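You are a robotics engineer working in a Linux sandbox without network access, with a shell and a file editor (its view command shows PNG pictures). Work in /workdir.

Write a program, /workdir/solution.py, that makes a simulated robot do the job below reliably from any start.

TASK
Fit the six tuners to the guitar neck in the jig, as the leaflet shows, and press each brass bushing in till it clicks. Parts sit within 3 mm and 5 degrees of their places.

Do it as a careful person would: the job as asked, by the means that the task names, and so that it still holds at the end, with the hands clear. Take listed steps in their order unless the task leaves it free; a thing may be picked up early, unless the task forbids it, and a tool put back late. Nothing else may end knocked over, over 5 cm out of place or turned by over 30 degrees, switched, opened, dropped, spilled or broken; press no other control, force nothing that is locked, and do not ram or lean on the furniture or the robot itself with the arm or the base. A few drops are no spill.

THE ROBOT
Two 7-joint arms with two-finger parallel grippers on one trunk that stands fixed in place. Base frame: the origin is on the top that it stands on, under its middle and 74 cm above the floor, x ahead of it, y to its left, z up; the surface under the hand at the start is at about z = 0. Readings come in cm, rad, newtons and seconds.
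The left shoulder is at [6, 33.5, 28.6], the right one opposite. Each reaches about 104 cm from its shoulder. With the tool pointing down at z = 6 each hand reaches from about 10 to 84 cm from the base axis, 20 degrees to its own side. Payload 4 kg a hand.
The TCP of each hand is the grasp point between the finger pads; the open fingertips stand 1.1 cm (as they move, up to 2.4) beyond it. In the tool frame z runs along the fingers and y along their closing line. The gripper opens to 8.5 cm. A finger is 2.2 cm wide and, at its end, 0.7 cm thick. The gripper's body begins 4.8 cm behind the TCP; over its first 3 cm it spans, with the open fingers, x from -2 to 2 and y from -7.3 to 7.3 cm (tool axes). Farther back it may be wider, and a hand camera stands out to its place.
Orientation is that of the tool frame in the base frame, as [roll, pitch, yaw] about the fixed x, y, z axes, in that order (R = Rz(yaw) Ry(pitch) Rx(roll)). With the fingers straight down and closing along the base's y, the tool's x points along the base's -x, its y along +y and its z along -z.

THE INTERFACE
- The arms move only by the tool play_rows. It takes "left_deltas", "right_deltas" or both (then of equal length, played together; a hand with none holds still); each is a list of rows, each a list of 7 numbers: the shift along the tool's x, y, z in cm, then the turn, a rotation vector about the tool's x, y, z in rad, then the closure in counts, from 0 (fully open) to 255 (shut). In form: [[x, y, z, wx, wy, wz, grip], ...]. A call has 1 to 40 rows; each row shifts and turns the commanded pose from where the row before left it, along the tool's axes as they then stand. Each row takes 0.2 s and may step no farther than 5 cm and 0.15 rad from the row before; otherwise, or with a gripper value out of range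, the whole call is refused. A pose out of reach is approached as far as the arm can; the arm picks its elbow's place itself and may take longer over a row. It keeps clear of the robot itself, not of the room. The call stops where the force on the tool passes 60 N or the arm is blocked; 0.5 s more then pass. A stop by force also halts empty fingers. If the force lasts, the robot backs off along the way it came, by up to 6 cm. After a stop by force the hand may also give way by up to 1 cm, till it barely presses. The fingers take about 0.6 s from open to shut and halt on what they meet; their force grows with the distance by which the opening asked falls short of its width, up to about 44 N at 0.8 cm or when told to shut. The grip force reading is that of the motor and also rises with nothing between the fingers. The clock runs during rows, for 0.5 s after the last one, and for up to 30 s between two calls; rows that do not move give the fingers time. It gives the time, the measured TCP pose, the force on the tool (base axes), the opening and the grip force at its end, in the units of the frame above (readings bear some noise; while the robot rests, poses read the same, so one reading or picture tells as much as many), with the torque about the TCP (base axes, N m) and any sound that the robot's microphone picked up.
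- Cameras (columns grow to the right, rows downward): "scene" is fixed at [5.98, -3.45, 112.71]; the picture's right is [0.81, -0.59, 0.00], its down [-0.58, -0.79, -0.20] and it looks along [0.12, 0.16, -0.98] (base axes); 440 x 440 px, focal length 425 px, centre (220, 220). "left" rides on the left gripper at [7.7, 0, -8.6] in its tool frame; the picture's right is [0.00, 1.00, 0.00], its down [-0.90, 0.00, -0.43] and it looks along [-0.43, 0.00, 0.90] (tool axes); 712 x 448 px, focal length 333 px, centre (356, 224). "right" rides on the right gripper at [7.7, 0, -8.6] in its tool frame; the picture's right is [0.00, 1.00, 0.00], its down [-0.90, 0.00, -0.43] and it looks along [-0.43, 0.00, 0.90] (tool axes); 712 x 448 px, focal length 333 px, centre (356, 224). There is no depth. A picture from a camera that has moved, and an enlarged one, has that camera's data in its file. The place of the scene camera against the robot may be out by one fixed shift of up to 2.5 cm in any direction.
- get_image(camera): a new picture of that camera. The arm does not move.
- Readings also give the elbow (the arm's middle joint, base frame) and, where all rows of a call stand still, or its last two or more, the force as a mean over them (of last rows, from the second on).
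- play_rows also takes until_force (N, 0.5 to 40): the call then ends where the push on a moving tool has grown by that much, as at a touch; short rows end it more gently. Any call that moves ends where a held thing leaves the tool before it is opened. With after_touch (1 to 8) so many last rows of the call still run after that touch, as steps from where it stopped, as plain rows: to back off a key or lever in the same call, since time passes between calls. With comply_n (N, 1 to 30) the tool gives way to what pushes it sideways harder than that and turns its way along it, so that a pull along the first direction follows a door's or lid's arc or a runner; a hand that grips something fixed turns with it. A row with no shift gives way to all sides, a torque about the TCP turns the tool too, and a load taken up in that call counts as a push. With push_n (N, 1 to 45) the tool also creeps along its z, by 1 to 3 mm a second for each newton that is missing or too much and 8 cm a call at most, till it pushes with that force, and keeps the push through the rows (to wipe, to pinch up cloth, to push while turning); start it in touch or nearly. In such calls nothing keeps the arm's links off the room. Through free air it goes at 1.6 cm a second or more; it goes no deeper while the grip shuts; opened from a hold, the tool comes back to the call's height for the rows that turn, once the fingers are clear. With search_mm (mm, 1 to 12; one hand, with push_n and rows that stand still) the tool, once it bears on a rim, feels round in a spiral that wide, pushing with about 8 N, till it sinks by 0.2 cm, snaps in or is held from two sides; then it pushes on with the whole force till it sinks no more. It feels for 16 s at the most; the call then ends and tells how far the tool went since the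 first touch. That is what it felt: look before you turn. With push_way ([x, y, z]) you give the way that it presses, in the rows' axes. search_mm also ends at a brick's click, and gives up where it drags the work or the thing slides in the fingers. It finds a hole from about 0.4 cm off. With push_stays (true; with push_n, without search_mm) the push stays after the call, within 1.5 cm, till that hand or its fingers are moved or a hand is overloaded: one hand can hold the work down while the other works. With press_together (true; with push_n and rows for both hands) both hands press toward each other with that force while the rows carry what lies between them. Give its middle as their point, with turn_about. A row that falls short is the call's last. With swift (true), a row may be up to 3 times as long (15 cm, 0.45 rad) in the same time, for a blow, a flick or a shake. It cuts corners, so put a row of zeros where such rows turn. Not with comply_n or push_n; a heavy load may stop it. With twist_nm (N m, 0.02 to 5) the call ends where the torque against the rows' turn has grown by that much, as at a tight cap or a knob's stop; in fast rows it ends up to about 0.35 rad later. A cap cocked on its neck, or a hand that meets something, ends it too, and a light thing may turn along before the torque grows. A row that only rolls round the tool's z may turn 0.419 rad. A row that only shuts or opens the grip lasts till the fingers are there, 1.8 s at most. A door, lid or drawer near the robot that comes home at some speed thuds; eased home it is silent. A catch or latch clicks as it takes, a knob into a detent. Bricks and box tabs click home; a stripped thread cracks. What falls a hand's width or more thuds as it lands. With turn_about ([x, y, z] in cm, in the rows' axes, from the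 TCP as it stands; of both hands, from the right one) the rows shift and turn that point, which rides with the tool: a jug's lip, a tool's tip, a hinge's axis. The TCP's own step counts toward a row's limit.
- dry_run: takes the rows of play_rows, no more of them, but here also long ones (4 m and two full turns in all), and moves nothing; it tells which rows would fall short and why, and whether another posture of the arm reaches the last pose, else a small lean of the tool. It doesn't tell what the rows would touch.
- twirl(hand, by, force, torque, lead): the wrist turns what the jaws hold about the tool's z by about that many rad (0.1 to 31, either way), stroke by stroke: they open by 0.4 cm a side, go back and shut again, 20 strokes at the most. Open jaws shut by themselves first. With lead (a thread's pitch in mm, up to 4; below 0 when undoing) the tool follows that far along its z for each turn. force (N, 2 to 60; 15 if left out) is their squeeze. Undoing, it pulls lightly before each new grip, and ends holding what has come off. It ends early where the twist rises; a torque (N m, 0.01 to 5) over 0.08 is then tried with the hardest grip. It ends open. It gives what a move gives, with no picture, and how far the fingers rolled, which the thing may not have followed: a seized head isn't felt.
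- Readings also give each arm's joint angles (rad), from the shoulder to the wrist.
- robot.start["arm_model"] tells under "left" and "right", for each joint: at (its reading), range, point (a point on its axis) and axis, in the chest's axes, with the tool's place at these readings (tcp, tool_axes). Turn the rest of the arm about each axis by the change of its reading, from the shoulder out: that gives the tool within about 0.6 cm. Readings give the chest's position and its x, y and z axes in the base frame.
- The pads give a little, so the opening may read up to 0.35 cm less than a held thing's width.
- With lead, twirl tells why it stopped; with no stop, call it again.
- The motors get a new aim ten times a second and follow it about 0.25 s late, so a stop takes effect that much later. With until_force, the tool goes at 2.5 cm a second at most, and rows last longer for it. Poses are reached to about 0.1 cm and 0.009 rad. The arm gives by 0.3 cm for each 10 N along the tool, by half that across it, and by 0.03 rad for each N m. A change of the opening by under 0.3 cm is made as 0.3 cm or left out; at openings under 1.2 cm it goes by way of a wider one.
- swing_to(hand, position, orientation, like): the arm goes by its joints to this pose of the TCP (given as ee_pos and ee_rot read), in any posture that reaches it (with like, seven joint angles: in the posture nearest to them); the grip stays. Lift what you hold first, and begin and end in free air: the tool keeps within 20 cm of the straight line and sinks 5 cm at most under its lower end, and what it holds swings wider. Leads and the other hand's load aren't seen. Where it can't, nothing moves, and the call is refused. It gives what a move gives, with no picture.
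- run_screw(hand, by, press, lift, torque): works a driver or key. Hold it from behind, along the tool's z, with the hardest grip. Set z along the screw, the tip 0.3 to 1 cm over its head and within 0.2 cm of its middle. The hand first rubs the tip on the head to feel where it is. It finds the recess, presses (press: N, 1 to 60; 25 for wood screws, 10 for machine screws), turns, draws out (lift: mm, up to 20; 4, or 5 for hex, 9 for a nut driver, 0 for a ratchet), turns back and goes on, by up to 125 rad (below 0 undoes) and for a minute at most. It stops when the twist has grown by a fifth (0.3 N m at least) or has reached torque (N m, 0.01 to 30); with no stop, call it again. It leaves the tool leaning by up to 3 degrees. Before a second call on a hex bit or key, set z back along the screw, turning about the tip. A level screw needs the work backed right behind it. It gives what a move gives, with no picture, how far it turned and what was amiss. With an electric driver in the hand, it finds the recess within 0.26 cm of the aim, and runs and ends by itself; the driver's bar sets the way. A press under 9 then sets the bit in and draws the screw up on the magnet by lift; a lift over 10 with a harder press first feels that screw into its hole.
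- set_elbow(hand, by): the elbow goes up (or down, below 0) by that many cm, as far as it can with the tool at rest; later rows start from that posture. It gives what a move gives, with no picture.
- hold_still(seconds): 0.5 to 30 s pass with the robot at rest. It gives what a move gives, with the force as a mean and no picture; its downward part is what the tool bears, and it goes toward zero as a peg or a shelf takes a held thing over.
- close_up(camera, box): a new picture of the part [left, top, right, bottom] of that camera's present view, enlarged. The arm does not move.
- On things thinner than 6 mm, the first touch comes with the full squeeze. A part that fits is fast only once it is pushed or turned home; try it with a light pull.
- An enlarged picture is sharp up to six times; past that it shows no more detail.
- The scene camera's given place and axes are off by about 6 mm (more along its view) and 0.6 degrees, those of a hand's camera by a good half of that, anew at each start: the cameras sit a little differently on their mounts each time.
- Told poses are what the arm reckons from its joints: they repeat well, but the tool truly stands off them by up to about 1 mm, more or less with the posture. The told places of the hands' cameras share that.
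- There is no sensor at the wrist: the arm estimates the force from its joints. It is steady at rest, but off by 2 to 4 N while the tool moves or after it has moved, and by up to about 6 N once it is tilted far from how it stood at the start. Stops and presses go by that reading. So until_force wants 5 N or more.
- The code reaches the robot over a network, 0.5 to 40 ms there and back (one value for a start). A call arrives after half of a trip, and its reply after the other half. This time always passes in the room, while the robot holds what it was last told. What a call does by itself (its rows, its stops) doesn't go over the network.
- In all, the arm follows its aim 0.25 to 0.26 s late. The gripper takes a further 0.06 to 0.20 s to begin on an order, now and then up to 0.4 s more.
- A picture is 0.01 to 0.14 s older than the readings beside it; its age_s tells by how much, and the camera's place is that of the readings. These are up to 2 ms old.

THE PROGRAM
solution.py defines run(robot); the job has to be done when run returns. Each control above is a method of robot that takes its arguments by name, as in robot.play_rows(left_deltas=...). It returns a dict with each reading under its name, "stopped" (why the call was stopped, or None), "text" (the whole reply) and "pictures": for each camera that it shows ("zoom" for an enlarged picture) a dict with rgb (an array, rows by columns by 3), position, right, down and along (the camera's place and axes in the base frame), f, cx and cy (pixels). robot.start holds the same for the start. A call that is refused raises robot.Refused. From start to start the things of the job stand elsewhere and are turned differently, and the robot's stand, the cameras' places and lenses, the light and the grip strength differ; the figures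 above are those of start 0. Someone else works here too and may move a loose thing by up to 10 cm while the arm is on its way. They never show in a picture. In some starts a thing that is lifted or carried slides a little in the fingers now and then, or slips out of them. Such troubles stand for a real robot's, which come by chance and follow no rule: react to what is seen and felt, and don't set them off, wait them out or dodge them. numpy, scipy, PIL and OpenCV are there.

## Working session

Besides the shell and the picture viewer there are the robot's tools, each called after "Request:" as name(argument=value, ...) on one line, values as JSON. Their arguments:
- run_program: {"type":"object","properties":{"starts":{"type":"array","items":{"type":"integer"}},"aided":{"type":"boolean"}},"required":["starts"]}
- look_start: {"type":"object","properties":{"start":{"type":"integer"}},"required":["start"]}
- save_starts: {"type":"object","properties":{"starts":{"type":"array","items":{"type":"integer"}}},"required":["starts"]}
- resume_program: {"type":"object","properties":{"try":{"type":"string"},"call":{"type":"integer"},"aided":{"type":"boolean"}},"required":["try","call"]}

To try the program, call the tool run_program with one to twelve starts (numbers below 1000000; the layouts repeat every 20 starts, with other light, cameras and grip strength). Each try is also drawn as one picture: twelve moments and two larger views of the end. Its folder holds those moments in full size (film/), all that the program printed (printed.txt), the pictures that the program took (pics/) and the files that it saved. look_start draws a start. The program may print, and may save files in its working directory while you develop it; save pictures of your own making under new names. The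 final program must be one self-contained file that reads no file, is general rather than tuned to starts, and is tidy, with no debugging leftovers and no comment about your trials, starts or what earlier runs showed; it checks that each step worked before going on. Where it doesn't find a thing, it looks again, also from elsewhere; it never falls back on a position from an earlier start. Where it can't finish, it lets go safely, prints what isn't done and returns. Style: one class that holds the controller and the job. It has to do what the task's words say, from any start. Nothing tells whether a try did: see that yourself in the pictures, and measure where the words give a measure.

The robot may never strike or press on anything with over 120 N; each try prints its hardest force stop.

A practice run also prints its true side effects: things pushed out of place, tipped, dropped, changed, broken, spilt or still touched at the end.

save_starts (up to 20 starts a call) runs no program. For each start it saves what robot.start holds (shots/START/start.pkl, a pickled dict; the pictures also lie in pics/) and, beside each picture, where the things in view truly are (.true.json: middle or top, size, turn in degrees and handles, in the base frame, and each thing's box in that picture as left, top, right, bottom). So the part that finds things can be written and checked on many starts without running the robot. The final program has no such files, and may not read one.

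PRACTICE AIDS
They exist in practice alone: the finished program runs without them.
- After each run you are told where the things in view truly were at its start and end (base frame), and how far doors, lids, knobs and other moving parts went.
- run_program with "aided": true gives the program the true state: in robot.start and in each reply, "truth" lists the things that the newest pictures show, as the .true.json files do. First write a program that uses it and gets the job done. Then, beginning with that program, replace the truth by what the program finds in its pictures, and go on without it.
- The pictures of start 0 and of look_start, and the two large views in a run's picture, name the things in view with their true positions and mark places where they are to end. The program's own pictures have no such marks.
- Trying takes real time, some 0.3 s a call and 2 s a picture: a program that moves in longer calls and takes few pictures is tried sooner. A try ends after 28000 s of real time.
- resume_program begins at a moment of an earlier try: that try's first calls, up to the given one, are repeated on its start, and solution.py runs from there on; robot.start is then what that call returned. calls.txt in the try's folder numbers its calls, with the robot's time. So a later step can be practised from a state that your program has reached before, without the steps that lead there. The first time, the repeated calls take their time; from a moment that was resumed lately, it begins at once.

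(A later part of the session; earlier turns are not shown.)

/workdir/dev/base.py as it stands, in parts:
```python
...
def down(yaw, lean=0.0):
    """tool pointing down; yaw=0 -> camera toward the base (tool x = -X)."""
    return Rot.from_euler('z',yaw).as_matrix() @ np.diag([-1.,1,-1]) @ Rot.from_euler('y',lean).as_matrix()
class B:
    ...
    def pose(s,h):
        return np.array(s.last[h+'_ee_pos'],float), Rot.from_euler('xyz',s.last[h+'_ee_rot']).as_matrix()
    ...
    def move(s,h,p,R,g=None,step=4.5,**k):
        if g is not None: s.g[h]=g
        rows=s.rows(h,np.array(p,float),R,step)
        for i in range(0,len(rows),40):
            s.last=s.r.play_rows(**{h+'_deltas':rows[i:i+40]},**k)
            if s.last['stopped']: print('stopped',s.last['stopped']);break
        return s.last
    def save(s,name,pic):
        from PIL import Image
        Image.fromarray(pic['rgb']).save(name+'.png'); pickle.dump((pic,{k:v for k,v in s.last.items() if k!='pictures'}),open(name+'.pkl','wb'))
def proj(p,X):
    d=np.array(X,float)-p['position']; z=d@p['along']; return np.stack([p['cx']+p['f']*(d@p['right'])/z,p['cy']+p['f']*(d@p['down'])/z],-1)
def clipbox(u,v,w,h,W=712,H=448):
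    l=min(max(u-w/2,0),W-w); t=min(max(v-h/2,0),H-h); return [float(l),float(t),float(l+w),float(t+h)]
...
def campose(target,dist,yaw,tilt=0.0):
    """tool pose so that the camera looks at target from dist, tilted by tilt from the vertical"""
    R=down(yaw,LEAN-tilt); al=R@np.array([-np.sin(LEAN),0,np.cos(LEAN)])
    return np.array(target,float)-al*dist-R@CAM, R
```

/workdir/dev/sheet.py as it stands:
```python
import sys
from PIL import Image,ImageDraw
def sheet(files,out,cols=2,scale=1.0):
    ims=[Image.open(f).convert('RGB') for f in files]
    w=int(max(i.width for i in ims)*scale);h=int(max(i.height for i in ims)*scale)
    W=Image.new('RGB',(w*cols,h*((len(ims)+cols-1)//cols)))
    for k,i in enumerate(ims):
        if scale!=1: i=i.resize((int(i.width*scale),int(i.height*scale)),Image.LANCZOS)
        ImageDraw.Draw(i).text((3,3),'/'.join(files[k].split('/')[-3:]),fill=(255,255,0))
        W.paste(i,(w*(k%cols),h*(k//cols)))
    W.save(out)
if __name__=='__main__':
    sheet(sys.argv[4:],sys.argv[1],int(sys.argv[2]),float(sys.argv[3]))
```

View /workdir/pics/a.png

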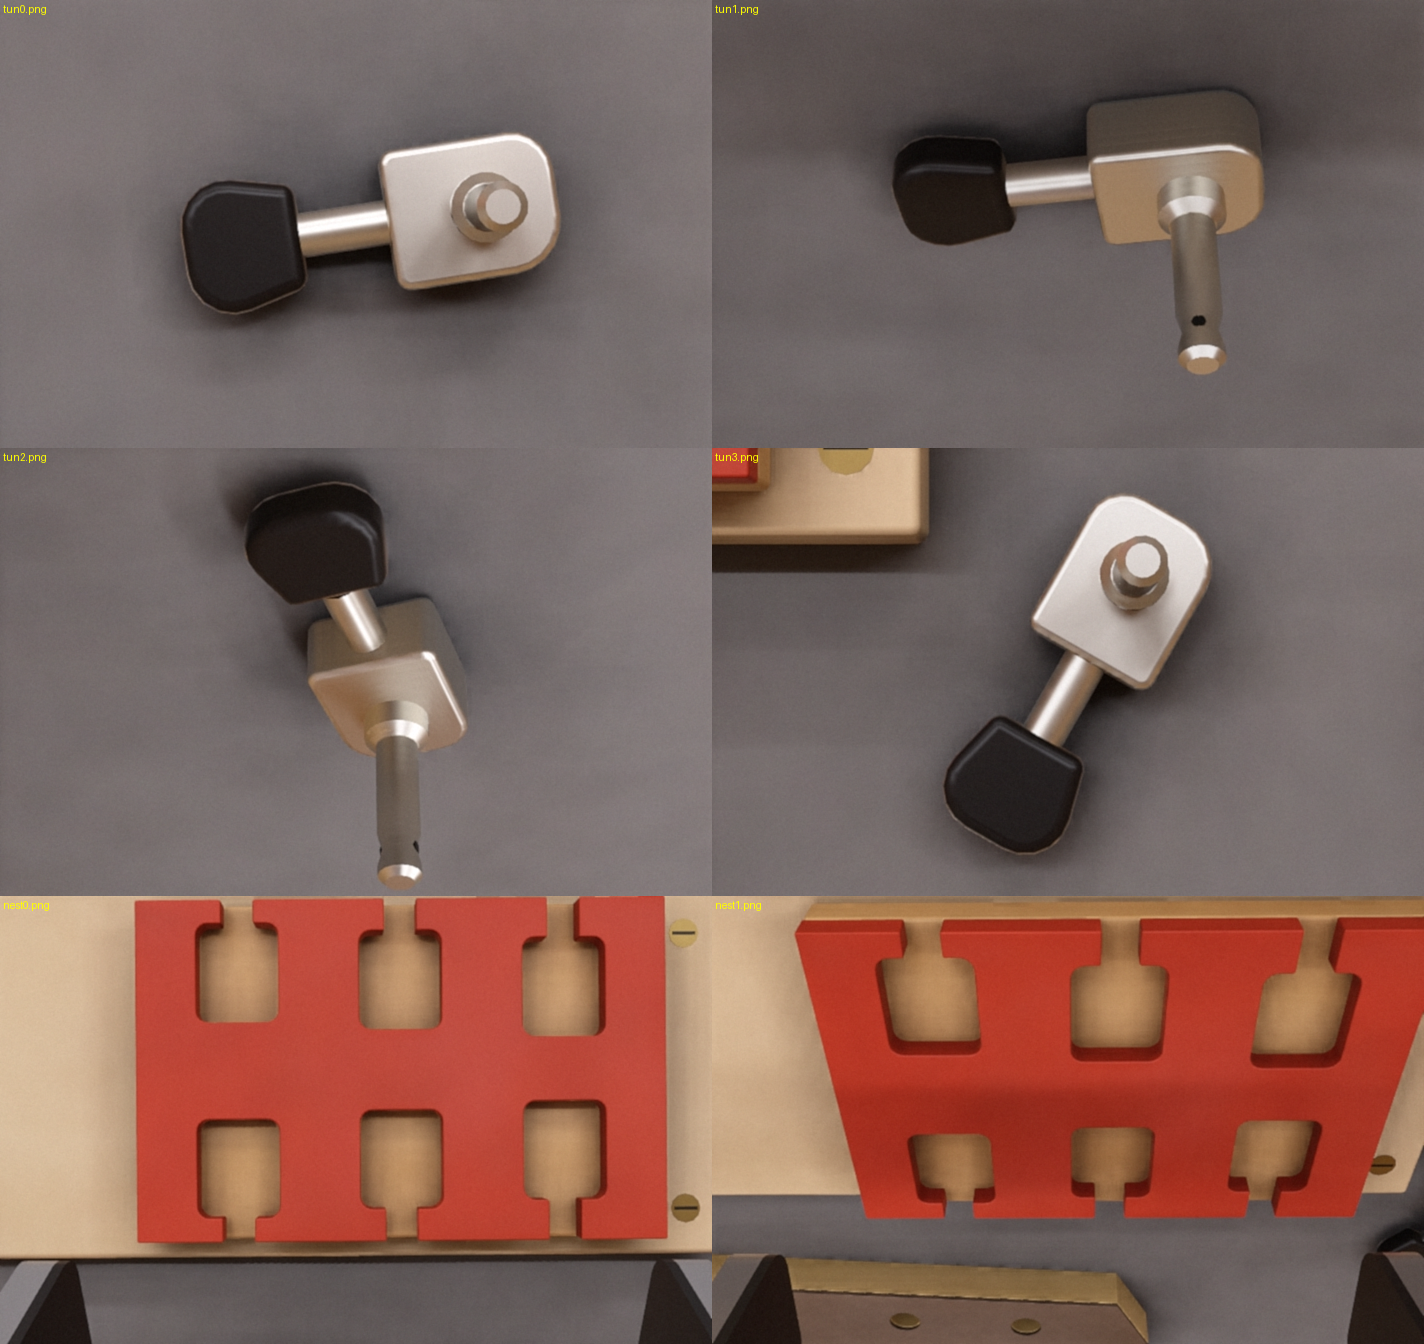

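View /workdir/pics/b.png

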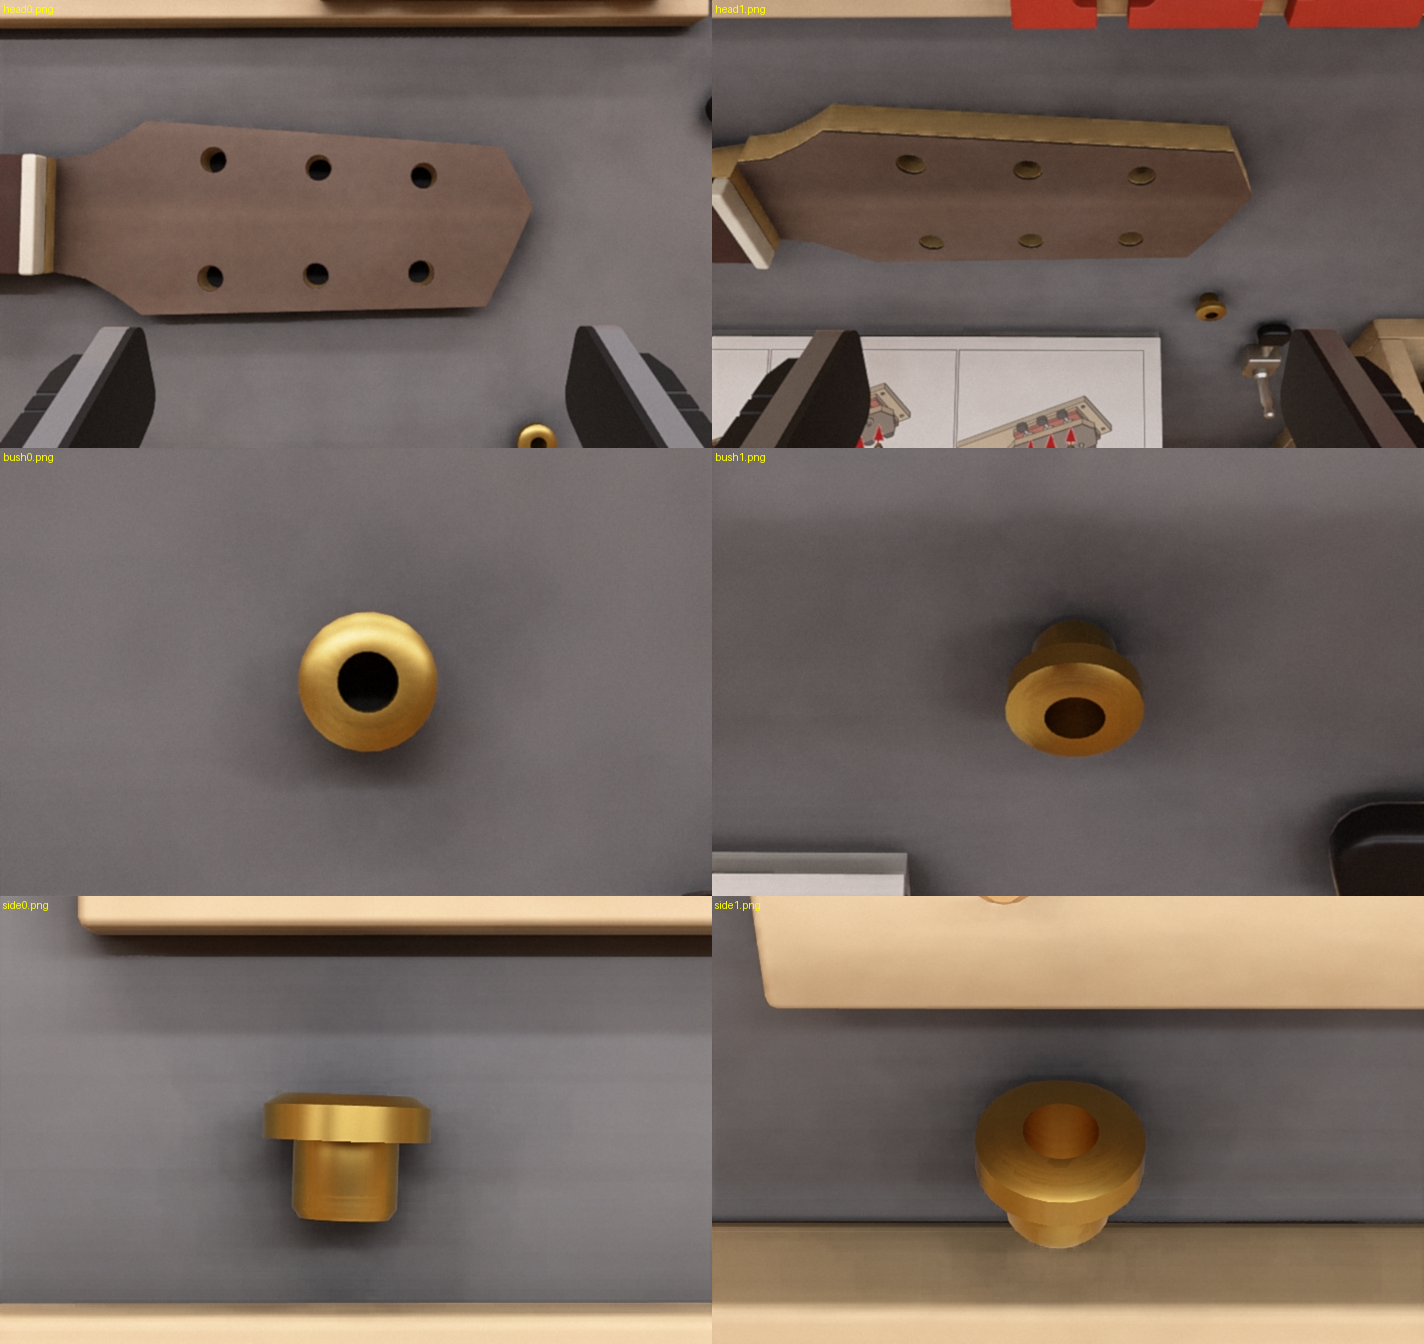

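View /workdir/pics/c.png

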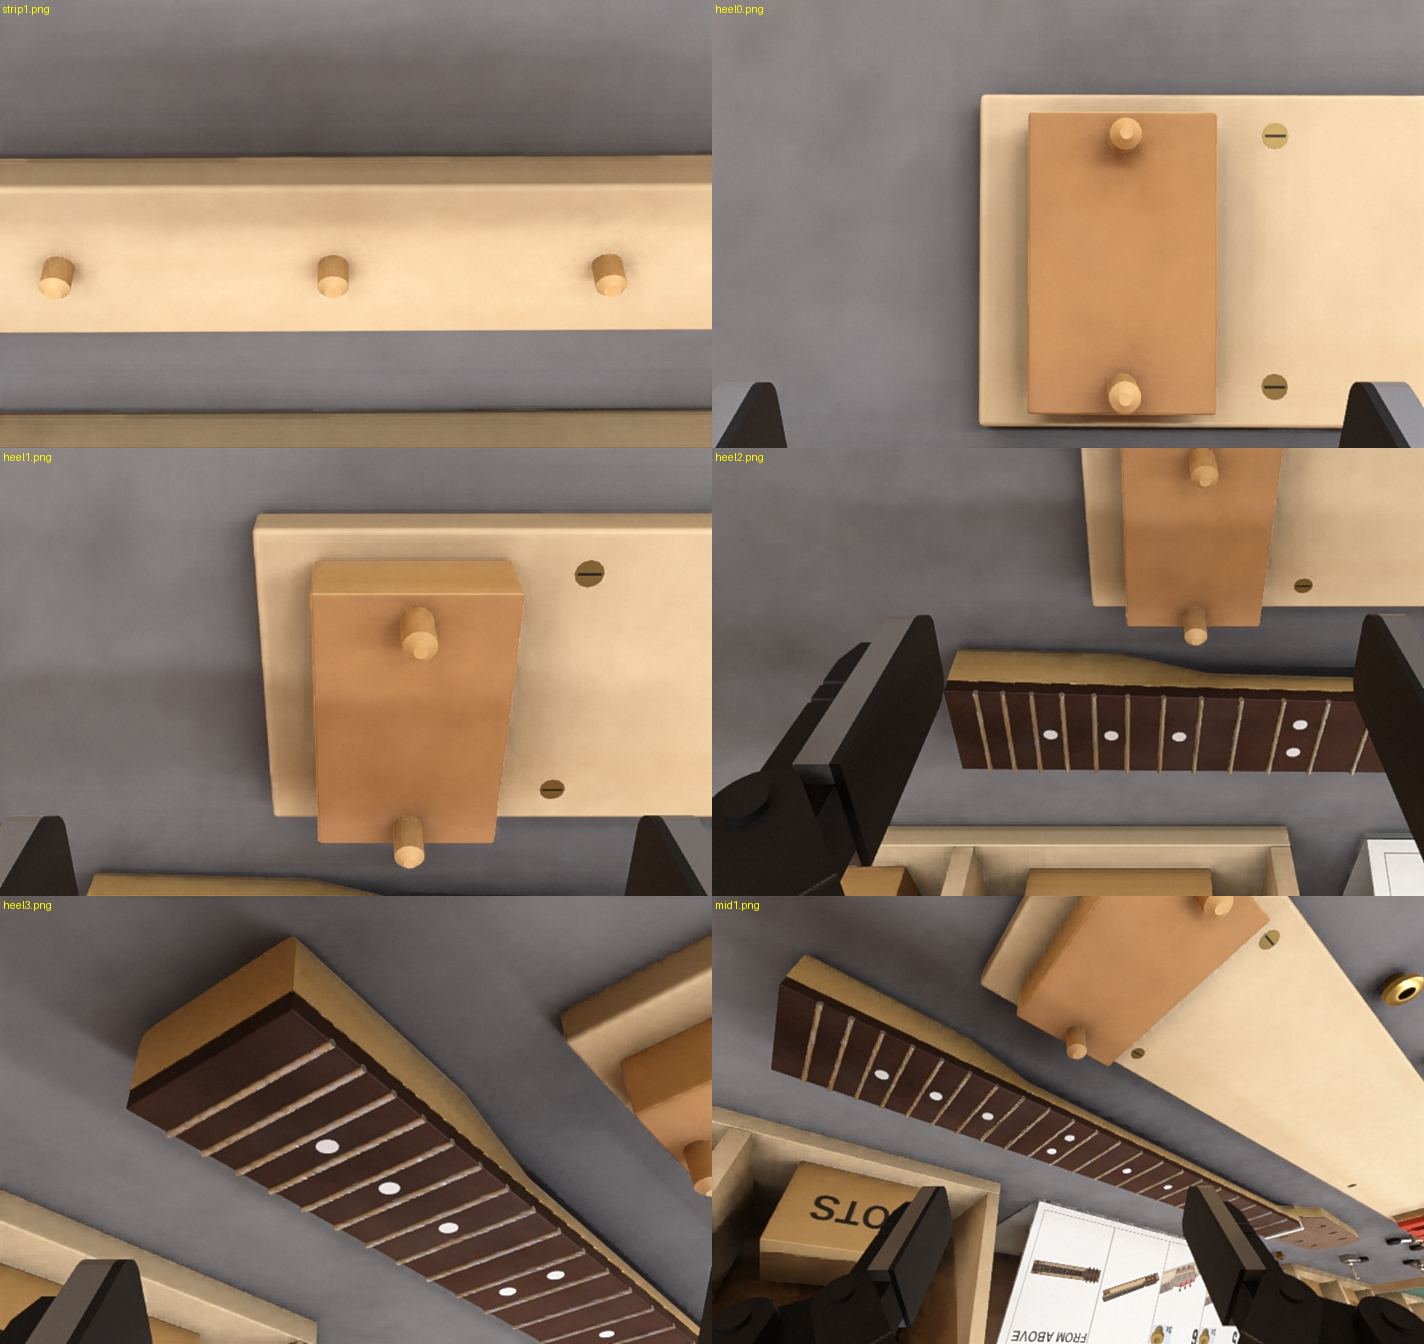

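```bash
cd /workdir
cat > dev/kin.py <<'E'
import numpy as np
from scipy.spatial.transform import Rotation as Rot
class Kin:
    def __init__(s,start,h):
        m=start['arm_model'][h]; C=np.array(start['chest axes'],float).T; c=np.array(start['chest position'],float)
        s.at=np.array(m['at']); s.lim=np.array(m['range']); s.pt=np.array(m['point'])@C.T+c
        a=np.array(m['axis'])@C.T; s.ax=a/np.linalg.norm(a,axis=1)[:,None]
        s.tcp=C@np.array(m['tcp'])+c; s.R=Rot.from_matrix(C@np.array(m['tool_axes']).T).as_matrix()
    def fk(s,q):
        q=np.atleast_2d(q); n=len(q); R=np.tile(np.eye(3),(n,1,1)); t=np.zeros((n,3)); P=[];A=[]
        for j in range(7):
            P.append(R@s.pt[j]+t); A.append(R@s.ax[j])
            Rj=Rot.from_rotvec((q[:,j]-s.at[j])[:,None]*s.ax[j]).as_matrix()
            t=t+np.einsum('nij,nj->ni',R,s.pt[j]-Rj@s.pt[j]); R=R@Rj
        return R@s.tcp+t,R@s.R,np.stack(P,1),np.stack(A,1)
E
python3 - <<'E'
import sys; sys.path.insert(0,'dev')
from kin import *
import pickle,glob,json
np.set_printoptions(precision=3,suppress=True,linewidth=150)
st=pickle.load(open('shots/0/start.pkl','rb'))
for h in ('left','right'):
    k=Kin(st,h); p,R,P,A=k.fk(np.zeros(7)); print(h,p,R[0],P[0],A[0],sep='\n')
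for f in sorted(glob.glob('runs/006_start0/*_f.pkl')):
    pic,l=pickle.load(open(f,'rb'))
    e=[]
    for h in ('left','right'):
        k=Kin(st,h); p,R,P,A=k.fk(np.array(l[h+'_joint angles'])); e.append(p[0]-l[h+'_ee_pos'])
        Rt=Rot.from_euler('xyz',l[h+'_ee_rot']).as_matrix()
        if np.linalg.norm(pic['position']-l[h+'_ee_pos'])<13: c=Rt.T@(pic['position']-l[h+'_ee_pos']); al=Rt.T@pic['along']; rr=Rt.T@pic['right']
    print(f[-12:],*e,c,al,rr)
for s in range(20):
    seen={}
    for c in ['scene','left','right']:
        for t in json.load(open(f'shots/{s}/pics/000_{c}.true.json'))['things']: seen[(t['name'],tuple(t['centre']))]=t
    L=[t for t in seen.values() if t['name']=='leaflet'][0]
    b=0 if L['yaw']<-70 else 45
    Rb=Rot.from_euler('z',b,degrees=True).as_matrix()
    print(s,b,'leaf',Rb.T@L['centre'],L['yaw']+90-b,[(t['name'][:3],(Rb.T@(np.array(t['centre'])-L['centre'])).round(1).tolist()) for t in seen.values() if 'carton' in t['name'] or 'neck' in t['name']])
E
```

```text
left
[[  5.987  32.876 133.045]]
[[-1. -0.  0.]
 [ 0. -1. -0.]
 [ 0. -0.  1.]]
[[  5.99   33.01   15.75 ]
 [  5.99   33.55   28.58 ]
 [  5.99   34.181  49.623]
 [  5.99   33.543  70.659]
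 [  5.99   32.91   91.505]
 [  5.992  32.894 102.095]
 [  5.988  32.872 118.835]]
[[ 0.  0. -1.]
 [-0.  1.  0.]
 [ 0. -0.  1.]
 [-0.  1.  0.]
 [-0.  0.  1.]
 [ 0.  1.  0.]
 [ 0. -0.  1.]]
right
[[  5.983 -32.857 133.04 ]]
[[-1.  0. -0.]
 [-0. -1.  0.]
 [-0.  0.  1.]]
[[  5.99  -32.99   15.75 ]
 [  5.991 -33.534  28.58 ]
 [  5.985 -34.168  49.623]
 [  5.991 -33.526  70.657]
 [  5.99  -32.889  91.495]
 [  5.988 -32.875 102.09 ]
 [  5.988 -32.855 118.83 ]]
[[ 0.  0.  1.]
 [-0.  1.  0.]
 [ 0. -0. -1.]
 [-0.  1. -0.]
 [ 0. -0. -1.]
 [-0.  1. -0.]
 [ 0. -0. -1.]]
/bush0_f.pkl [ 0.003 -0.003  0.   ] [ 0.011 -0.011  0.021] [ 7.755 -0.071 -8.555] [-0.433  0.002  0.902] [ 0.     1.    -0.002]
/bush1_f.pkl [ 0.05   0.034 -0.01 ] [ 0.011 -0.021  0.011] [ 7.721 -0.048 -8.578] [-0.43  -0.002  0.903] [-0.001  1.     0.001]
/head0_f.pkl [ 0.02  -0.006  0.027] [ 0.011 -0.021  0.021] [ 7.666 -0.055 -8.609] [-0.429 -0.     0.903] [-0.001  1.    -0.   ]
/head1_f.pkl [-0.017 -0.011  0.045] [ 0.011 -0.021  0.021] [ 7.652 -0.049 -8.645] [-0.431 -0.001  0.902] [-0.     1.     0.001]
/heel0_f.pkl [-0.002 -0.01   0.   ] [ 0.026 -0.001  0.023] [ 7.754 -0.047 -8.681] [-0.431  0.001  0.903] [-0.001  1.    -0.001]
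/heel1_f.pkl [-0.002 -0.     0.   ] [ 0.035 -0.008  0.009] [ 7.736 -0.026 -8.688] [-0.43   0.     0.903] [-0.001  1.    -0.001]
/heel2_f.pkl [-0.025  0.036 -0.037] [-0.016 -0.016 -0.007] [ 7.734 -0.015 -8.702] [-0.429 -0.001  0.903] [-0.001  1.     0.001]
/heel3_f.pkl [-0.025  0.036 -0.037] [-0.032 -0.056 -0.019] [ 7.779 -0.043 -8.703] [-0.43   0.001  0.903] [ 0.     1.    -0.001]
0/mid1_f.pkl [-0.025  0.046 -0.037] [-0.008  0.     0.004] [ 7.752 -0.031 -8.701] [-0.431  0.     0.903] [ 0.  1. -0.]
/nest0_f.pkl [-0.042 -0.033 -0.01 ] [ 0.011 -0.021  0.011] [ 7.705 -0.054 -8.564] [-0.43  -0.     0.903] [-0.001  1.    -0.   ]
/nest1_f.pkl [-0.023 -0.002 -0.018] [ 0.011 -0.021  0.021] [ 7.7   -0.085 -8.586] [-0.429 -0.     0.903] [-0.  1.  0.]
/nest2_f.pkl [ 0.019 -0.04   0.022] [-0.039  0.039 -0.007] [ 7.689 -0.041 -8.572] [-0.429  0.001  0.903] [-0.     1.    -0.001]
/side0_f.pkl [-0.057  0.028 -0.   ] [ 0.006 -0.004 -0.01 ] [ 7.746 -0.044 -8.692] [-0.429 -0.     0.903] [-0.001  1.    -0.   ]
/side1_f.pkl [ 0.008 -0.01   0.01 ] [ 0.001  0.005 -0.012] [ 7.74  -0.015 -8.682] [-0.43  -0.     0.903] [-0.001  1.    -0.   ]
strip0_f.pkl [-0.057  0.028 -0.   ] [0.015 0.021 0.017] [ 7.713 -0.032 -8.689] [-0.429  0.     0.903] [-0.     1.    -0.001]
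strip1_f.pkl [ 0.008 -0.     0.   ] [-0.023  0.002 -0.009] [ 7.761 -0.006 -8.7  ] [-0.43  -0.001  0.903] [-0.001  1.     0.001]
0/tun0_f.pkl [-0.047  0.004 -0.019] [ 0.011 -0.021  0.021] [ 7.743 -0.04  -8.58 ] [-0.43   0.     0.903] [-0.  1. -0.]
0/tun1_f.pkl [-0.045  0.051 -0.036] [ 0.011 -0.021  0.021] [ 7.704 -0.065 -8.578] [-0.43   0.     0.903] [-0.     1.    -0.001]
0/tun2_f.pkl [-0.049 -0.006 -0.033] [ 0.011 -0.021  0.021] [ 7.706 -0.057 -8.581] [-0.43   0.     0.903] [-0.001  1.    -0.001]
0/tun3_f.pkl [-0.077 -0.015 -0.032] [ 0.011 -0.021  0.021] [ 7.706 -0.032 -8.575] [-0.431 -0.     0.902] [-0.001  1.    -0.   ]
0 0 leaf [66.2 -0.3 13.3] -1.0 [('fre', [-22.0, -9.9, -11.9]), ('fre', [-1.0, 60.3, -9.1]), ('nut', [-1.0, 42.3, -9.1])]
1 45 leaf [ 50.558 -42.073  13.3  ] 0.0 [('fre', [-20.4, -6.1, -11.9]), ('nut', [-0.4, 39.1, -9.1])]
2 45 leaf [ 49.851 -42.497  13.3  ] -4.0 [('fre', [-19.0, -17.1, -11.9])]
3 45 leaf [ 50.346 -37.335  13.3  ] 2.0 [('fre', [-20.3, -7.1, -11.9])]
4 0 leaf [65.6  3.  13.3] 0.0 [('fre', [-20.4, -6.1, -11.9]), ('str', [-0.4, -46.0, 7.7]), ('dot', [-0.4, -39.0, -9.1]), ('nut', [-0.4, 39.0, -9.1])]
5 45 leaf [ 46.81  -46.386  13.3  ] -3.0 [('fre', [-18.3, -5.0, -11.9]), ('nut', [3.4, 43.4, -9.1])]
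6 45 leaf [ 50.134 -37.83   13.3  ] -3.0 [('fre', [-17.6, -12.1, -11.9])]
7 45 leaf [ 49.639 -44.972  13.3  ] 0.0 [('fre', [-16.5, 6.1, -11.9]), ('nut', [0.6, 42.0, -9.1])]
8 45 leaf [ 49.497 -47.093  13.3  ] -1.0 [('fre', [-18.5, 1.8, -11.9]), ('nut', [0.7, 44.1, -9.1])]
9 0 leaf [70.3  9.3 13.3] -2.0 [('fre', [-18.0, -9.5, -11.9]), ('str', [-0.1, -47.3, 7.7]), ('dot', [-0.1, -40.3, -9.1])]
10 0 leaf [70.1  5.1 13.3] 3.0 [('fre', [-16.5, -8.9, -11.9]), ('nut', [0.1, 41.9, -9.1]), ('str', [0.1, -43.1, 7.7]), ('dot', [0.1, -36.1, -9.1])]
11 0 leaf [ 55.6 -17.   13.3] 0.0 [('fre', [-21.5, -9.1, -11.9]), ('str', [-0.4, -46.0, 7.7]), ('dot', [-0.4, -39.0, -9.1])]
12 0 leaf [71.2  7.9 13.3] 0.0 [('fre', [-22.8, -12.9, -11.9]), ('nut', [-1.0, 39.1, -9.1]), ('fre', [-1.0, 57.1, -9.1])]
13 45 leaf [ 48.437 -36.982  13.3  ] -1.0 [('fre', [-16.3, -6.2, -11.9])]
14 0 leaf [70.3  2.8 13.3] -3.0 [('fre', [-18.7, -9.9, -11.9]), ('nut', [-0.1, 44.2, -9.1]), ('fre', [-0.1, 62.2, -9.1])]
15 0 leaf [65.   8.3 13.3] -2.0 [('fre', [-19.9, -23.4, -11.9]), ('str', [0.2, -51.3, 7.7]), ('dot', [0.2, -44.3, -9.1]), ('nut', [0.2, 33.7, -9.1])]
16 0 leaf [69.1 13.5 13.3] -2.0 [('fre', [-17.1, -12.6, -11.9]), ('nut', [1.1, 33.5, -9.1]), ('str', [1.1, -51.5, 7.7])]
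17 0 leaf [ 71.3 -32.3  13.3] 0.0 [('fre', [-21.0, -4.0, -11.9]), ('str', [-1.1, -45.7, 7.7]), ('dot', [-1.1, -38.7, -9.1]), ('nut', [-1.1, 39.3, -9.1])]
18 0 leaf [65.6  3.  13.3] 0.0 [('fre', [-22.4, -16.0, -11.9]), ('nut', [-0.4, 39.0, -9.1]), ('fre', [-0.4, 57.0, -9.1])]
19 45 leaf [ 50.558 -42.073  13.3  ] 0.0 [('fre', [-21.7, -7.6, -11.9])]
```

```bash
cd /workdir; cat >> dev/kin.py <<'E'
    def jac(s,q):
        p,R,P,A=s.fk(q)
        return p,R,np.concatenate([np.cross(A,p[:,None]-P)/100,A],2).transpose(0,2,1)
    def refine(s,q,p,R,it=3):
        q=np.array(np.atleast_2d(q),float)
        for _ in range(it):
            p0,R0,J=s.jac(q)
            e=np.concatenate([(p-p0)/100,Rot.from_matrix(R@R0.transpose(0,2,1)).as_rotvec()],1)
            q+=np.einsum('nji,nj->ni',J,np.linalg.solve(J@J.transpose(0,2,1)+1e-5*np.eye(6),e[...,None])[...,0])
        return q
    def ik(s,p,R,swivels=np.radians(np.arange(-90,91,15.))):
        p0,R0,P,A=s.fk(np.zeros(7)); P=P[0]; sg=np.sign(A[0,:,2]); S=P[1]
        a,b,c=P[3,2]-P[1,2],P[5,2]-P[3,2],p0[0,2]-P[5,2]
        W=p-c*R[:,2]; d=np.linalg.norm(W-S); u=(W-S)/d
        if d>a+b-.3 or d<abs(a-b)+1: return np.zeros((0,7))
        q4=np.arccos((d*d-a*a-b*b)/(2*a*b)); al=np.arccos((a*a+d*d-b*b)/(2*a*d))
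        up=np.array([0,0,1.])-u[2]*u; up/=np.linalg.norm(up); side=np.cross(u,up)
        out=[]
        for sw in swivels:
            e=np.cos(sw)*up+np.sin(sw)*side; z=np.cos(al)*u+np.sin(al)*e
            y=np.cross(e,u); R3=np.stack([np.cross(y,z),y,z],1)
            R4=R3@Rot.from_euler('y',q4).as_matrix()
            a1=Rot.from_matrix(R3).as_euler('ZYZ'); a2=Rot.from_matrix(R4.T@R@R0[0].T).as_euler('ZYZ')
            for f1 in (0,1):
                for f2 in (0,1):
                    t=np.array([a1[0]+f1*np.pi,a1[1]*(1-2*f1),a1[2]+f1*np.pi,q4,a2[0]+f2*np.pi,a2[1]*(1-2*f2),a2[2]+f2*np.pi])
                    t[::2]*=sg[::2]; out.append((t+np.pi)%(2*np.pi)-np.pi)
        q=s.refine(np.array(out),p,R)
        ok=(q>s.lim[:,0]+.03).all(1)&(q<s.lim[:,1]-.03).all(1)&(np.linalg.norm(s.fk(q)[0]-p,axis=1)<.1)
        return q[ok]
    def best(s,p,R):
        q=s.ik(np.array(p,float),R)
        if not len(q): return None
        cost=q[:,2]**2+q[:,4]**2+3*(q[:,5]<0)+3*np.maximum(0,np.abs(q[:,6])-2.7)
        return q[np.argmin(cost)]
E
python3 - <<'E'
import sys; sys.path.insert(0,'dev')
from kin import *
from base import *
import pickle
np.set_printoptions(precision=2,suppress=True,linewidth=150)
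st=pickle.load(open('shots/0/start.pkl','rb'))
for h,names in (('left','tun0 tun1 tun2 tun3 nest0 nest1 nest2 head0 head1 bush0 bush1'),('right','side0 side1 strip0 strip1 heel0 heel1')):
    k=Kin(st,h); names=names.split()
    L=[pickle.load(open(f'runs/006_start0/{n}_f.pkl','rb'))[1] for n in names]
    for a,b in zip(L,L[1:]):
        q=np.array(a[h+'_joint angles'])[None]; q1=np.array(b[h+'_joint angles'])
        p0,R0,_,_=k.fk(q); p1,R1,_,_=k.fk(q1); rv=Rot.from_matrix(R0[0].T@R1[0]).as_rotvec()
        for t in np.linspace(0,1,60): q=k.refine(q,p0[0]+t*(p1[0]-p0[0]),R0[0]@Rot.from_rotvec(rv*t).as_matrix(),2)
        print(h,q[0],q1,k.fk(q)[2][0,3],k.fk(q1)[2][0,3])
print(Kin(st,'left').best([40,20,5],down(0)))
E
```

```text
left [-0.69  0.39  0.11  2.45 -1.66  0.36 -0.76] [-0.81  0.4  -0.04  2.44 -1.68  0.29 -0.73] [18.12 43.73 67.42] [16.72 45.17 67.41]
left [ 0.67  0.65  0.93  2.22 -3.34 -0.35 -1.09] [ 0.51  0.56  0.68  2.22 -2.85 -0.36 -1.59] [26.73 17.66 61.83] [26.23 22.57 63.97]
left [-0.09  0.73 -0.19  1.65 -3.05 -1.23 -0.13] [-0.28  0.78 -0.5   1.64 -2.86 -1.26 -0.32] [33.78 36.19 60.02] [34.19 41.69 58.59]
left [-0.07  0.72 -0.56  1.76 -2.95 -1.17 -0.55] [-0.16  0.77 -0.71  1.76 -2.85 -1.19 -0.66] [33.38 35.56 60.43] [34.51 38.28 59.08]
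left [ 0.39  0.24 -0.33  2.54 -2.17 -0.29 -1.62] [ 0.17  0.27 -0.59  2.53 -2.05 -0.37 -1.76] [15.19 29.82 69.52] [16.98 31.76 69.19]
left [ 0.15  0.27 -0.6   2.53 -2.04 -0.35 -1.71] [-0.16  0.39 -1.02  2.53 -1.89 -0.53 -1.9 ] [16.81 32.07 69.24] [21.2  36.29 67.69]
left [-0.16  1.1  -1.07  1.25 -2.54 -1.61 -0.85] [-0.17  1.12 -1.13  1.25 -2.5  -1.63 -0.88] [42.55 39.7  48.34] [42.95 40.31 47.36]
left [ 0.01  0.54 -0.97  2.41 -1.58 -0.77 -2.23] [ 0.12  0.46 -0.8   2.42 -1.59 -0.65 -2.22] [27.11 33.67 64.98] [24.37 31.54 66.41]
left [-0.16  1.17 -0.95  0.93 -2.51 -1.74 -0.57] [-0.18  1.21 -1.05  0.93 -2.43 -1.77 -0.61] [43.99 39.83 45.35] [44.36 40.78 44.03]
left [-0.38  0.66 -0.99  2.18 -1.76 -0.69 -1.59] [-0.34  0.62 -0.91  2.18 -1.79 -0.62 -1.57] [29.36 43.33 62.03] [28.5  41.77 63.05]
right [1.82 0.46 0.75 2.58 0.24 0.07 1.75] [ 0.39  1.04 -1.49  2.53  1.41  1.44  0.27] [  1.95 -14.37  66.1 ] [ 39.7  -20.18  50.29]
right [ 0.03  1.44 -1.68  1.82  1.    1.51  1.27] [ 0.03  1.46 -1.7   1.82  1.01  1.53  1.26] [ 47.66 -32.94  34.58] [ 47.74 -32.86  34.04]
right [ 0.67  1.03 -1.44  2.28  1.32  1.47  0.28] [ 0.68  1.03 -1.43  2.28  1.32  1.47  0.28] [ 34.59 -11.5   50.77] [ 34.5  -11.55  50.94]
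right [-0.72  1.49 -1.85  1.86  0.97  1.97  1.83] [-0.72  1.49 -1.85  1.86  0.97  1.97  1.83] [ 36.58 -61.65  32.48] [ 36.57 -61.66  32.52]
right [-0.86  1.31 -2.1   2.53  1.11  1.66  1.38] [-0.93  1.21 -2.01  2.53  1.13  1.53  1.46] [ 31.33 -64.59  40.09] [ 28.41 -65.13  43.99]
[ 0.36  0.56 -0.    2.12  0.    0.46  2.78]
```

```bash
cd /workdir; cat >> dev/base.py <<'E'
from kin import Kin
def swing(b,h,p,R,q=None):
    k=Kin(b.r.start,h) if not hasattr(b,'k') else b.k[h]
    if q is None: q=k.best(p,R)
    if q is None: print('no ik',p); return False
    t=b.last['t']
    try: b.last=b.r.swing_to(hand=h,position=[float(x) for x in p],orientation=[float(x) for x in Rot.from_matrix(R).as_euler('xyz')],like=[float(x) for x in q])
    except b.r.Refused as e: print('refused',e); return False
    print('swing',h,np.round(p,1),'dt %.1f'%(b.last['t']-t),'err',np.round(b.pose(h)[0]-p,2),np.round(np.array(b.last[h+'_joint angles'])-q,2),b.last['stopped'])
    return True
E
cat > solution.py <<'E'
import sys,os,time
sys.path.insert(0,'/workdir/dev')
from base import *
def run(robot):
    b=B(robot)
    def shot(h,name,target,dist,yaw,tilt,w):
        p,R=campose(target,dist,yaw,tilt)
        if not swing(b,h,p,R): return
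        b.last=robot.hold_still(seconds=.5)
        r=robot.get_image(camera=h); pic=r['pictures'][h]; b.save(name+'_f',pic)
        u,v=proj(pic,target)
        if w: r=robot.close_up(camera=h,box=clipbox(u,v,w,w*448/712)); b.save(name,r['pictures']['zoom'])
    swing(b,'right',[35,-40,25],down(0)); print(b.last['text'])
    swing(b,'left',[40,40,25],down(0))
    for i,(d,y,t) in enumerate([(20,0,0),(22,0.8,0),(22,-1.5,0),(22,1.5,0.2),(20,-1.5,.5),(20,3.14,.7),(20,-0.5,.4),(30,-.3,0)]):
        shot('left',f'nest{i}',[33.5,20,2],d,y,t,400)
    for i,(d,y,t) in enumerate([(20,0,0),(20,0,.6),(20,1.5,.6),(20,-1.5,.6)]):
        shot('left',f'tun{i}',[42.8,51,1.5],d,y,t,160)
    for i,(d,y,t) in enumerate([(22,0,0),(22,0,.6),(22,1.2,.6),(22,-1.2,.6)]):
        shot('left',f'head{i}',[45,14,1.5],d,y,t,450)
    swing(b,'left',[40,45,25],down(0))
    for i,(d,y,t) in enumerate([(22,0,0),(22,1.2,.4),(22,-1.2,.4)]):
        shot('right',f'heel{i}',[36,-38,2],d+5,y,t,500)
    shot('right','all0',[38,-8,2],45,0,0,0)
    shot('right','all1',[38,-8,2],45,0.5,0.3,0)
    shot('right','trunk0',[2,0,8],40,3.14,0.9,0)
    shot('right','trunk1',[2,0,8],40,2.3,0.9,0)
    shot('right','trunk2',[2,0,8],40,3.14,0.5,0)
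    swing(b,'right',[35,-20,20],down(0))
    for g in (0,60,120,160,180,200,215,230,255):
        b.move('right',*b.pose('right'),g=g); b.last=robot.hold_still(seconds=.5); print(g,b.last['right_opening'],b.last['right_finger_force'])
        r=robot.get_image(camera='right'); b.save(f'grip{g}',r['pictures']['right'])
E
```

```text
(no output)
```

Request:
run_program(starts=[0])

```text
start 0: the program ran to its end; ended at 284 s after 122 calls; force stops 1, the hardest at 64 N; side effects: none; picture: runs/007_start0/film.png
truly, at the start (base frame, cm): fretted guitar neck middle [44.2, -10.2, 1.4], turned -92.0 degrees; tuner middle [47.7, 37.3, 1.9], turned -159.0 degrees; tuner middle [26.2, 37.3, 1.9], turned 131.0 degrees; tuner middle [38.1, 39.3, 1.9], turned 45.0 degrees; tuner middle [58.3, 26.9, 1.9], turned -90.0 degrees; tuner middle [38.9, 31.6, 1.9], turned 60.0 degrees; tuner middle [42.8, 51.0, 1.9], turned 9.0 degrees; brass bushing middle [53.4, 22.9, 0.6], turned 84.0 degrees; brass bushing middle [26.1, -20.3, 0.6], turned 69.0 degrees; brass bushing middle [26.0, -12.1, 0.7], turned 88.0 degrees; fret wire carton middle [65.2, 60.0, 4.2], turned -88.0 degrees; nut blanks carton middle [65.2, 42.0, 4.2], turned -93.0 degrees; leaflet middle [66.2, -0.3, 13.3], turned -91.0 degrees
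truly, at the end (base frame, cm): fretted guitar neck middle [44.2, -10.2, 1.4], turned -92.0 degrees; tuner middle [47.7, 37.3, 1.9], turned -159.0 degrees; tuner middle [26.2, 37.3, 1.9], turned 131.0 degrees; tuner middle [38.1, 39.3, 1.9], turned 45.0 degrees; tuner middle [58.3, 26.9, 1.9], turned -90.0 degrees; tuner middle [38.9, 31.6, 1.9], turned 60.0 degrees; tuner middle [42.8, 51.0, 1.9], turned 9.0 degrees; brass bushing middle [53.4, 22.9, 0.6], turned 84.0 degrees; brass bushing middle [22.3, -19.9, 0.6], turned 104.0 degrees; brass bushing middle [18.8, -13.4, 0.6], turned -64.0 degrees; brass bushing middle [26.1, -20.3, 0.6], turned 69.0 degrees; brass bushing middle [26.0, -12.1, 0.7], turned 88.0 degrees; nut blanks carton middle [65.2, 42.0, 4.2], turned -93.0 degrees; fret wire carton middle [65.2, 60.0, 4.2], turned -88.0 degrees; dots carton middle [65.2, -36.0, 4.2], turned -90.0 degrees; leaflet middle [66.2, -0.3, 13.3], turned -91.0 degrees
6 -0.02] [-0.01  0.   -0.01 -0.    0.    0.   -0.  ] None
swing left [33.1 20.2 11.5] dt 8.2 err [-0.01 -0.03 -0.05] [ 0.01  0.01  0.02 -0.   -0.02  0.01  0.02] None
swing left [36.6 19.  20.9] dt 17.0 err [-0.02 -0.02  0.02] [-0.03  0.01 -0.05 -0.    0.02  0.   -0.03] None
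swing left [46.1 51.  10.4] dt 17.0 err [-0.06 -0.02 -0.  ] [ 0.03  0.    0.05  0.01 -0.03 -0.01  0.04] None
swing left [40.4 51.  10.7] dt 3.8 err [-0.02  0.02  0.03] [ 0.02 -0.    0.03  0.   -0.03  0.    0.03] None
swing left [42.6 48.7 10.7] dt 13.1 err [-0.01 -0.03  0.01] [-0.01 -0.   -0.01  0.    0.01 -0.   -0.01] None
swing left [42.6 53.3 10.7] dt 8.8 err [-0.    0.03  0.01] [ 0.01 -0.    0.02  0.   -0.01  0.    0.01] None
swing left [48.3 14.  12.4] dt 6.8 err [-0.41 18.84 -1.7 ] [-0.44 -0.22  0.17  0.45 -0.22 -0.43 -1.56] stopped (left hand): the force on the tool passed its limit at 64 N (the readings are from after the stop); the commanded pose is now the measured one
swing left [41.5 14.  12.4] dt 5.1 err [-0.05  0.   -0.  ] [-0.02  0.   -0.02 -0.    0.01  0.   -0.01] None
swing left [43.7 10.8 12.4] dt 4.9 err [ 0.01  0.01 -0.03] [ 0.02 -0.    0.02  0.   -0.02 -0.    0.02] None
swing left [43.7 17.2 12.4] dt 10.5 err [ 0.04 -0.04  0.01] [ 0.01  0.    0.02 -0.   -0.01  0.    0.02] None
swing left [40 45 25] dt 3.3 err [-0.07  0.02  0.  ] [ 0.03 -0.    0.05  0.   -0.01  0.    0.02] None
swing right [ 39.3 -38.   17.9] dt 2.0 err [ 0.02  0.05 -0.02] [ 0.02  0.    0.02 -0.   -0.01  0.    0.01] None
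swing right [ 34.8 -41.   17.9] dt 4.2 err [-0.03  0.08 -0.03] [ 0.04 -0.    0.04  0.   -0.01 -0.    0.01] None
swing right [ 34.8 -35.   17.9] dt 12.2 err [-0.01  0.   -0.04] [-0.02  0.   -0.03  0.    0.   -0.   -0.  ] None
swing right [41.3 -8.  35.9] dt 4.4 err [-0.03  0.04 -0.  ] [-0.04  0.   -0.07 -0.    0.03 -0.   -0.03] None
swing right [ 31.9 -11.3  35.4] dt 2.4 err [-0.01  0.03 -0.01] [-0.04  0.01 -0.05 -0.    0.01  0.   -0.01] None
swing right [22.6 -0.  28.5] dt 11.6 err [-0.03  0.   -0.02] [-0.   -0.   -0.01  0.    0.   -0.   -0.01] None
swing right [ 15.7 -15.4  28.5] dt 2.5 err [-0.01 -0.02 -0.05] [-0.   -0.   -0.01 -0.    0.    0.   -0.  ] None
swing right [13.  -0.  34.9] dt 3.2 err [-0.04  0.02 -0.  ] [-0.06  0.01 -0.07 -0.01  0.01  0.   -0.  ] None
swing right [ 35 -20  20] dt 12.4 err [-0.04 -0.04  0.02] [-0.05  0.   -0.05 -0.    0.01  0.   -0.01] None
0 8.52 0.1
60 6.52 0.0
120 4.52 0.0
160 3.24 0.1
180 2.52 0.1
200 1.84 0.1
215 1.32 0.1
230 0.84 0.0
255 0.0 35.5
```

```bash
cd /workdir/runs/007_start0; stat -c '%y %n' solution.py grip255.png; head -32 printed.txt | cut -c1-200; python3 ../../dev/sheet.py /workdir/pics/a.png 2 1 trunk0_f.png trunk1_f.png trunk2_f.png all0_f.png grip180.png grip255.png
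```

```text
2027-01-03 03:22:54.704325808 +0000 solution.py
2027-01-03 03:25:29.568527730 +0000 grip255.png
swing right [ 35 -40  25] dt 15.9 err [-0.03  0.02  0.  ] [ 0.13 -0.    0.14  0.01 -0.01 -0.    0.02] None
t: 15.9
left_ee_pos: [53.75, 52.71, 25.43]
left_ee_rot: [-3.14, 0.0, -3.14]
left_contact_force: [0.1, 0.1, 0.1]
left_torque: [-0.01, 0.01, 0.0]
left_opening: 8.52
left_finger_force: 0.0
left_joint angles: [0.038, 0.607, 0.773, 1.328, -0.419, 1.372, -2.417]
left_elbow: [30.39, 32.81, 62.9]
right_ee_pos: [34.97, -39.98, 25.0]
right_ee_rot: [3.138, 0.002, -3.138]
right_contact_force: [0.4, 0.2, 0.1]
right_torque: [0.2, 0.12, 0.18]
right_opening: 8.52
right_finger_force: 0.0
right_joint angles: [-0.101, 0.044, 0.15, 2.014, -0.01, 1.084, -2.882]
right_elbow: [7.83, -33.69, 70.61]
chest position: [-0.01, 0.01, 28.58]
chest axes: [[1.0, 0.0, 0.0], [0.0, 1.0, 0.0], [0.0, 0.0, 1.0]]
swing left [40 40 25] dt 2.6 err [-0.04  0.01  0.  ] [ 0.02 -0.    0.02  0.   -0.01 -0.    0.01] None
swing left [36.8 20.  10.9] dt 16.8 err [-0.02  0.03  0.01] [-0.01  0.   -0.02  0.    0.02  0.   -0.02] None
swing left [35.8 22.3 12.9] dt 2.6 err [ 0.   -0.   -0.01] [ 0.01 -0.    0.02  0.   -0.01  0.    0.01] None
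swing left [33.7 16.8 12.9] dt 16.1 err [-0.    0.01  0.04] [ 0.02 -0.    0.03  0.   -0.02 -0.    0.02] None
swing left [33.6 21.  13.4] dt 14.0 err [-0.02  0.03 -0.05] [-0.07  0.   -0.07  0.    0.02 -0.01 -0.02] None
swing left [33.4 21.4 11.4] dt 11.8 err [ 0.    0.01 -0.03] [ 0.04 -0.    0.06  0.   -0.04  0.    0.04] None
swing left [36.8 20.  10.9] dt 5.9 err [ 0.04 -0.06 -0.02] [-0.01  0.   -0.01 -0.    0.    0.   -0.  ] None
swing left [33.1 20.2 11.5] dt 8.2 err [-0.01 -0.03 -0.05] [ 0.01  0.01  0.02 -0.   -0.02  0.01  0.02] None
swing left [36.6 19.  20.9] dt 17.0 err [-0.02 -0.02  0.02] [-0.03  0.01 -0.05 -0.    0.02  0.   -0.03] None
swing left [46.1 51.  10.4] dt 17.0 err [-0.06 -0.02 -0.  ] [ 0.03  0.    0.05  0.01 -0.03 -0.01  0.04] None
swing left [40.4 51.  10.7] dt 3.8 err [-0.02  0.02  0.03] [ 0.02 -0.    0.03  0.   -0.03  0.    0.03] None
swing left [42.6 48.7 10.7] dt 13.1 err [-0.01 -0.03  0.01] [-0.01 -0.   -0.01  0.    0.01 -0.   -0.01] None
```

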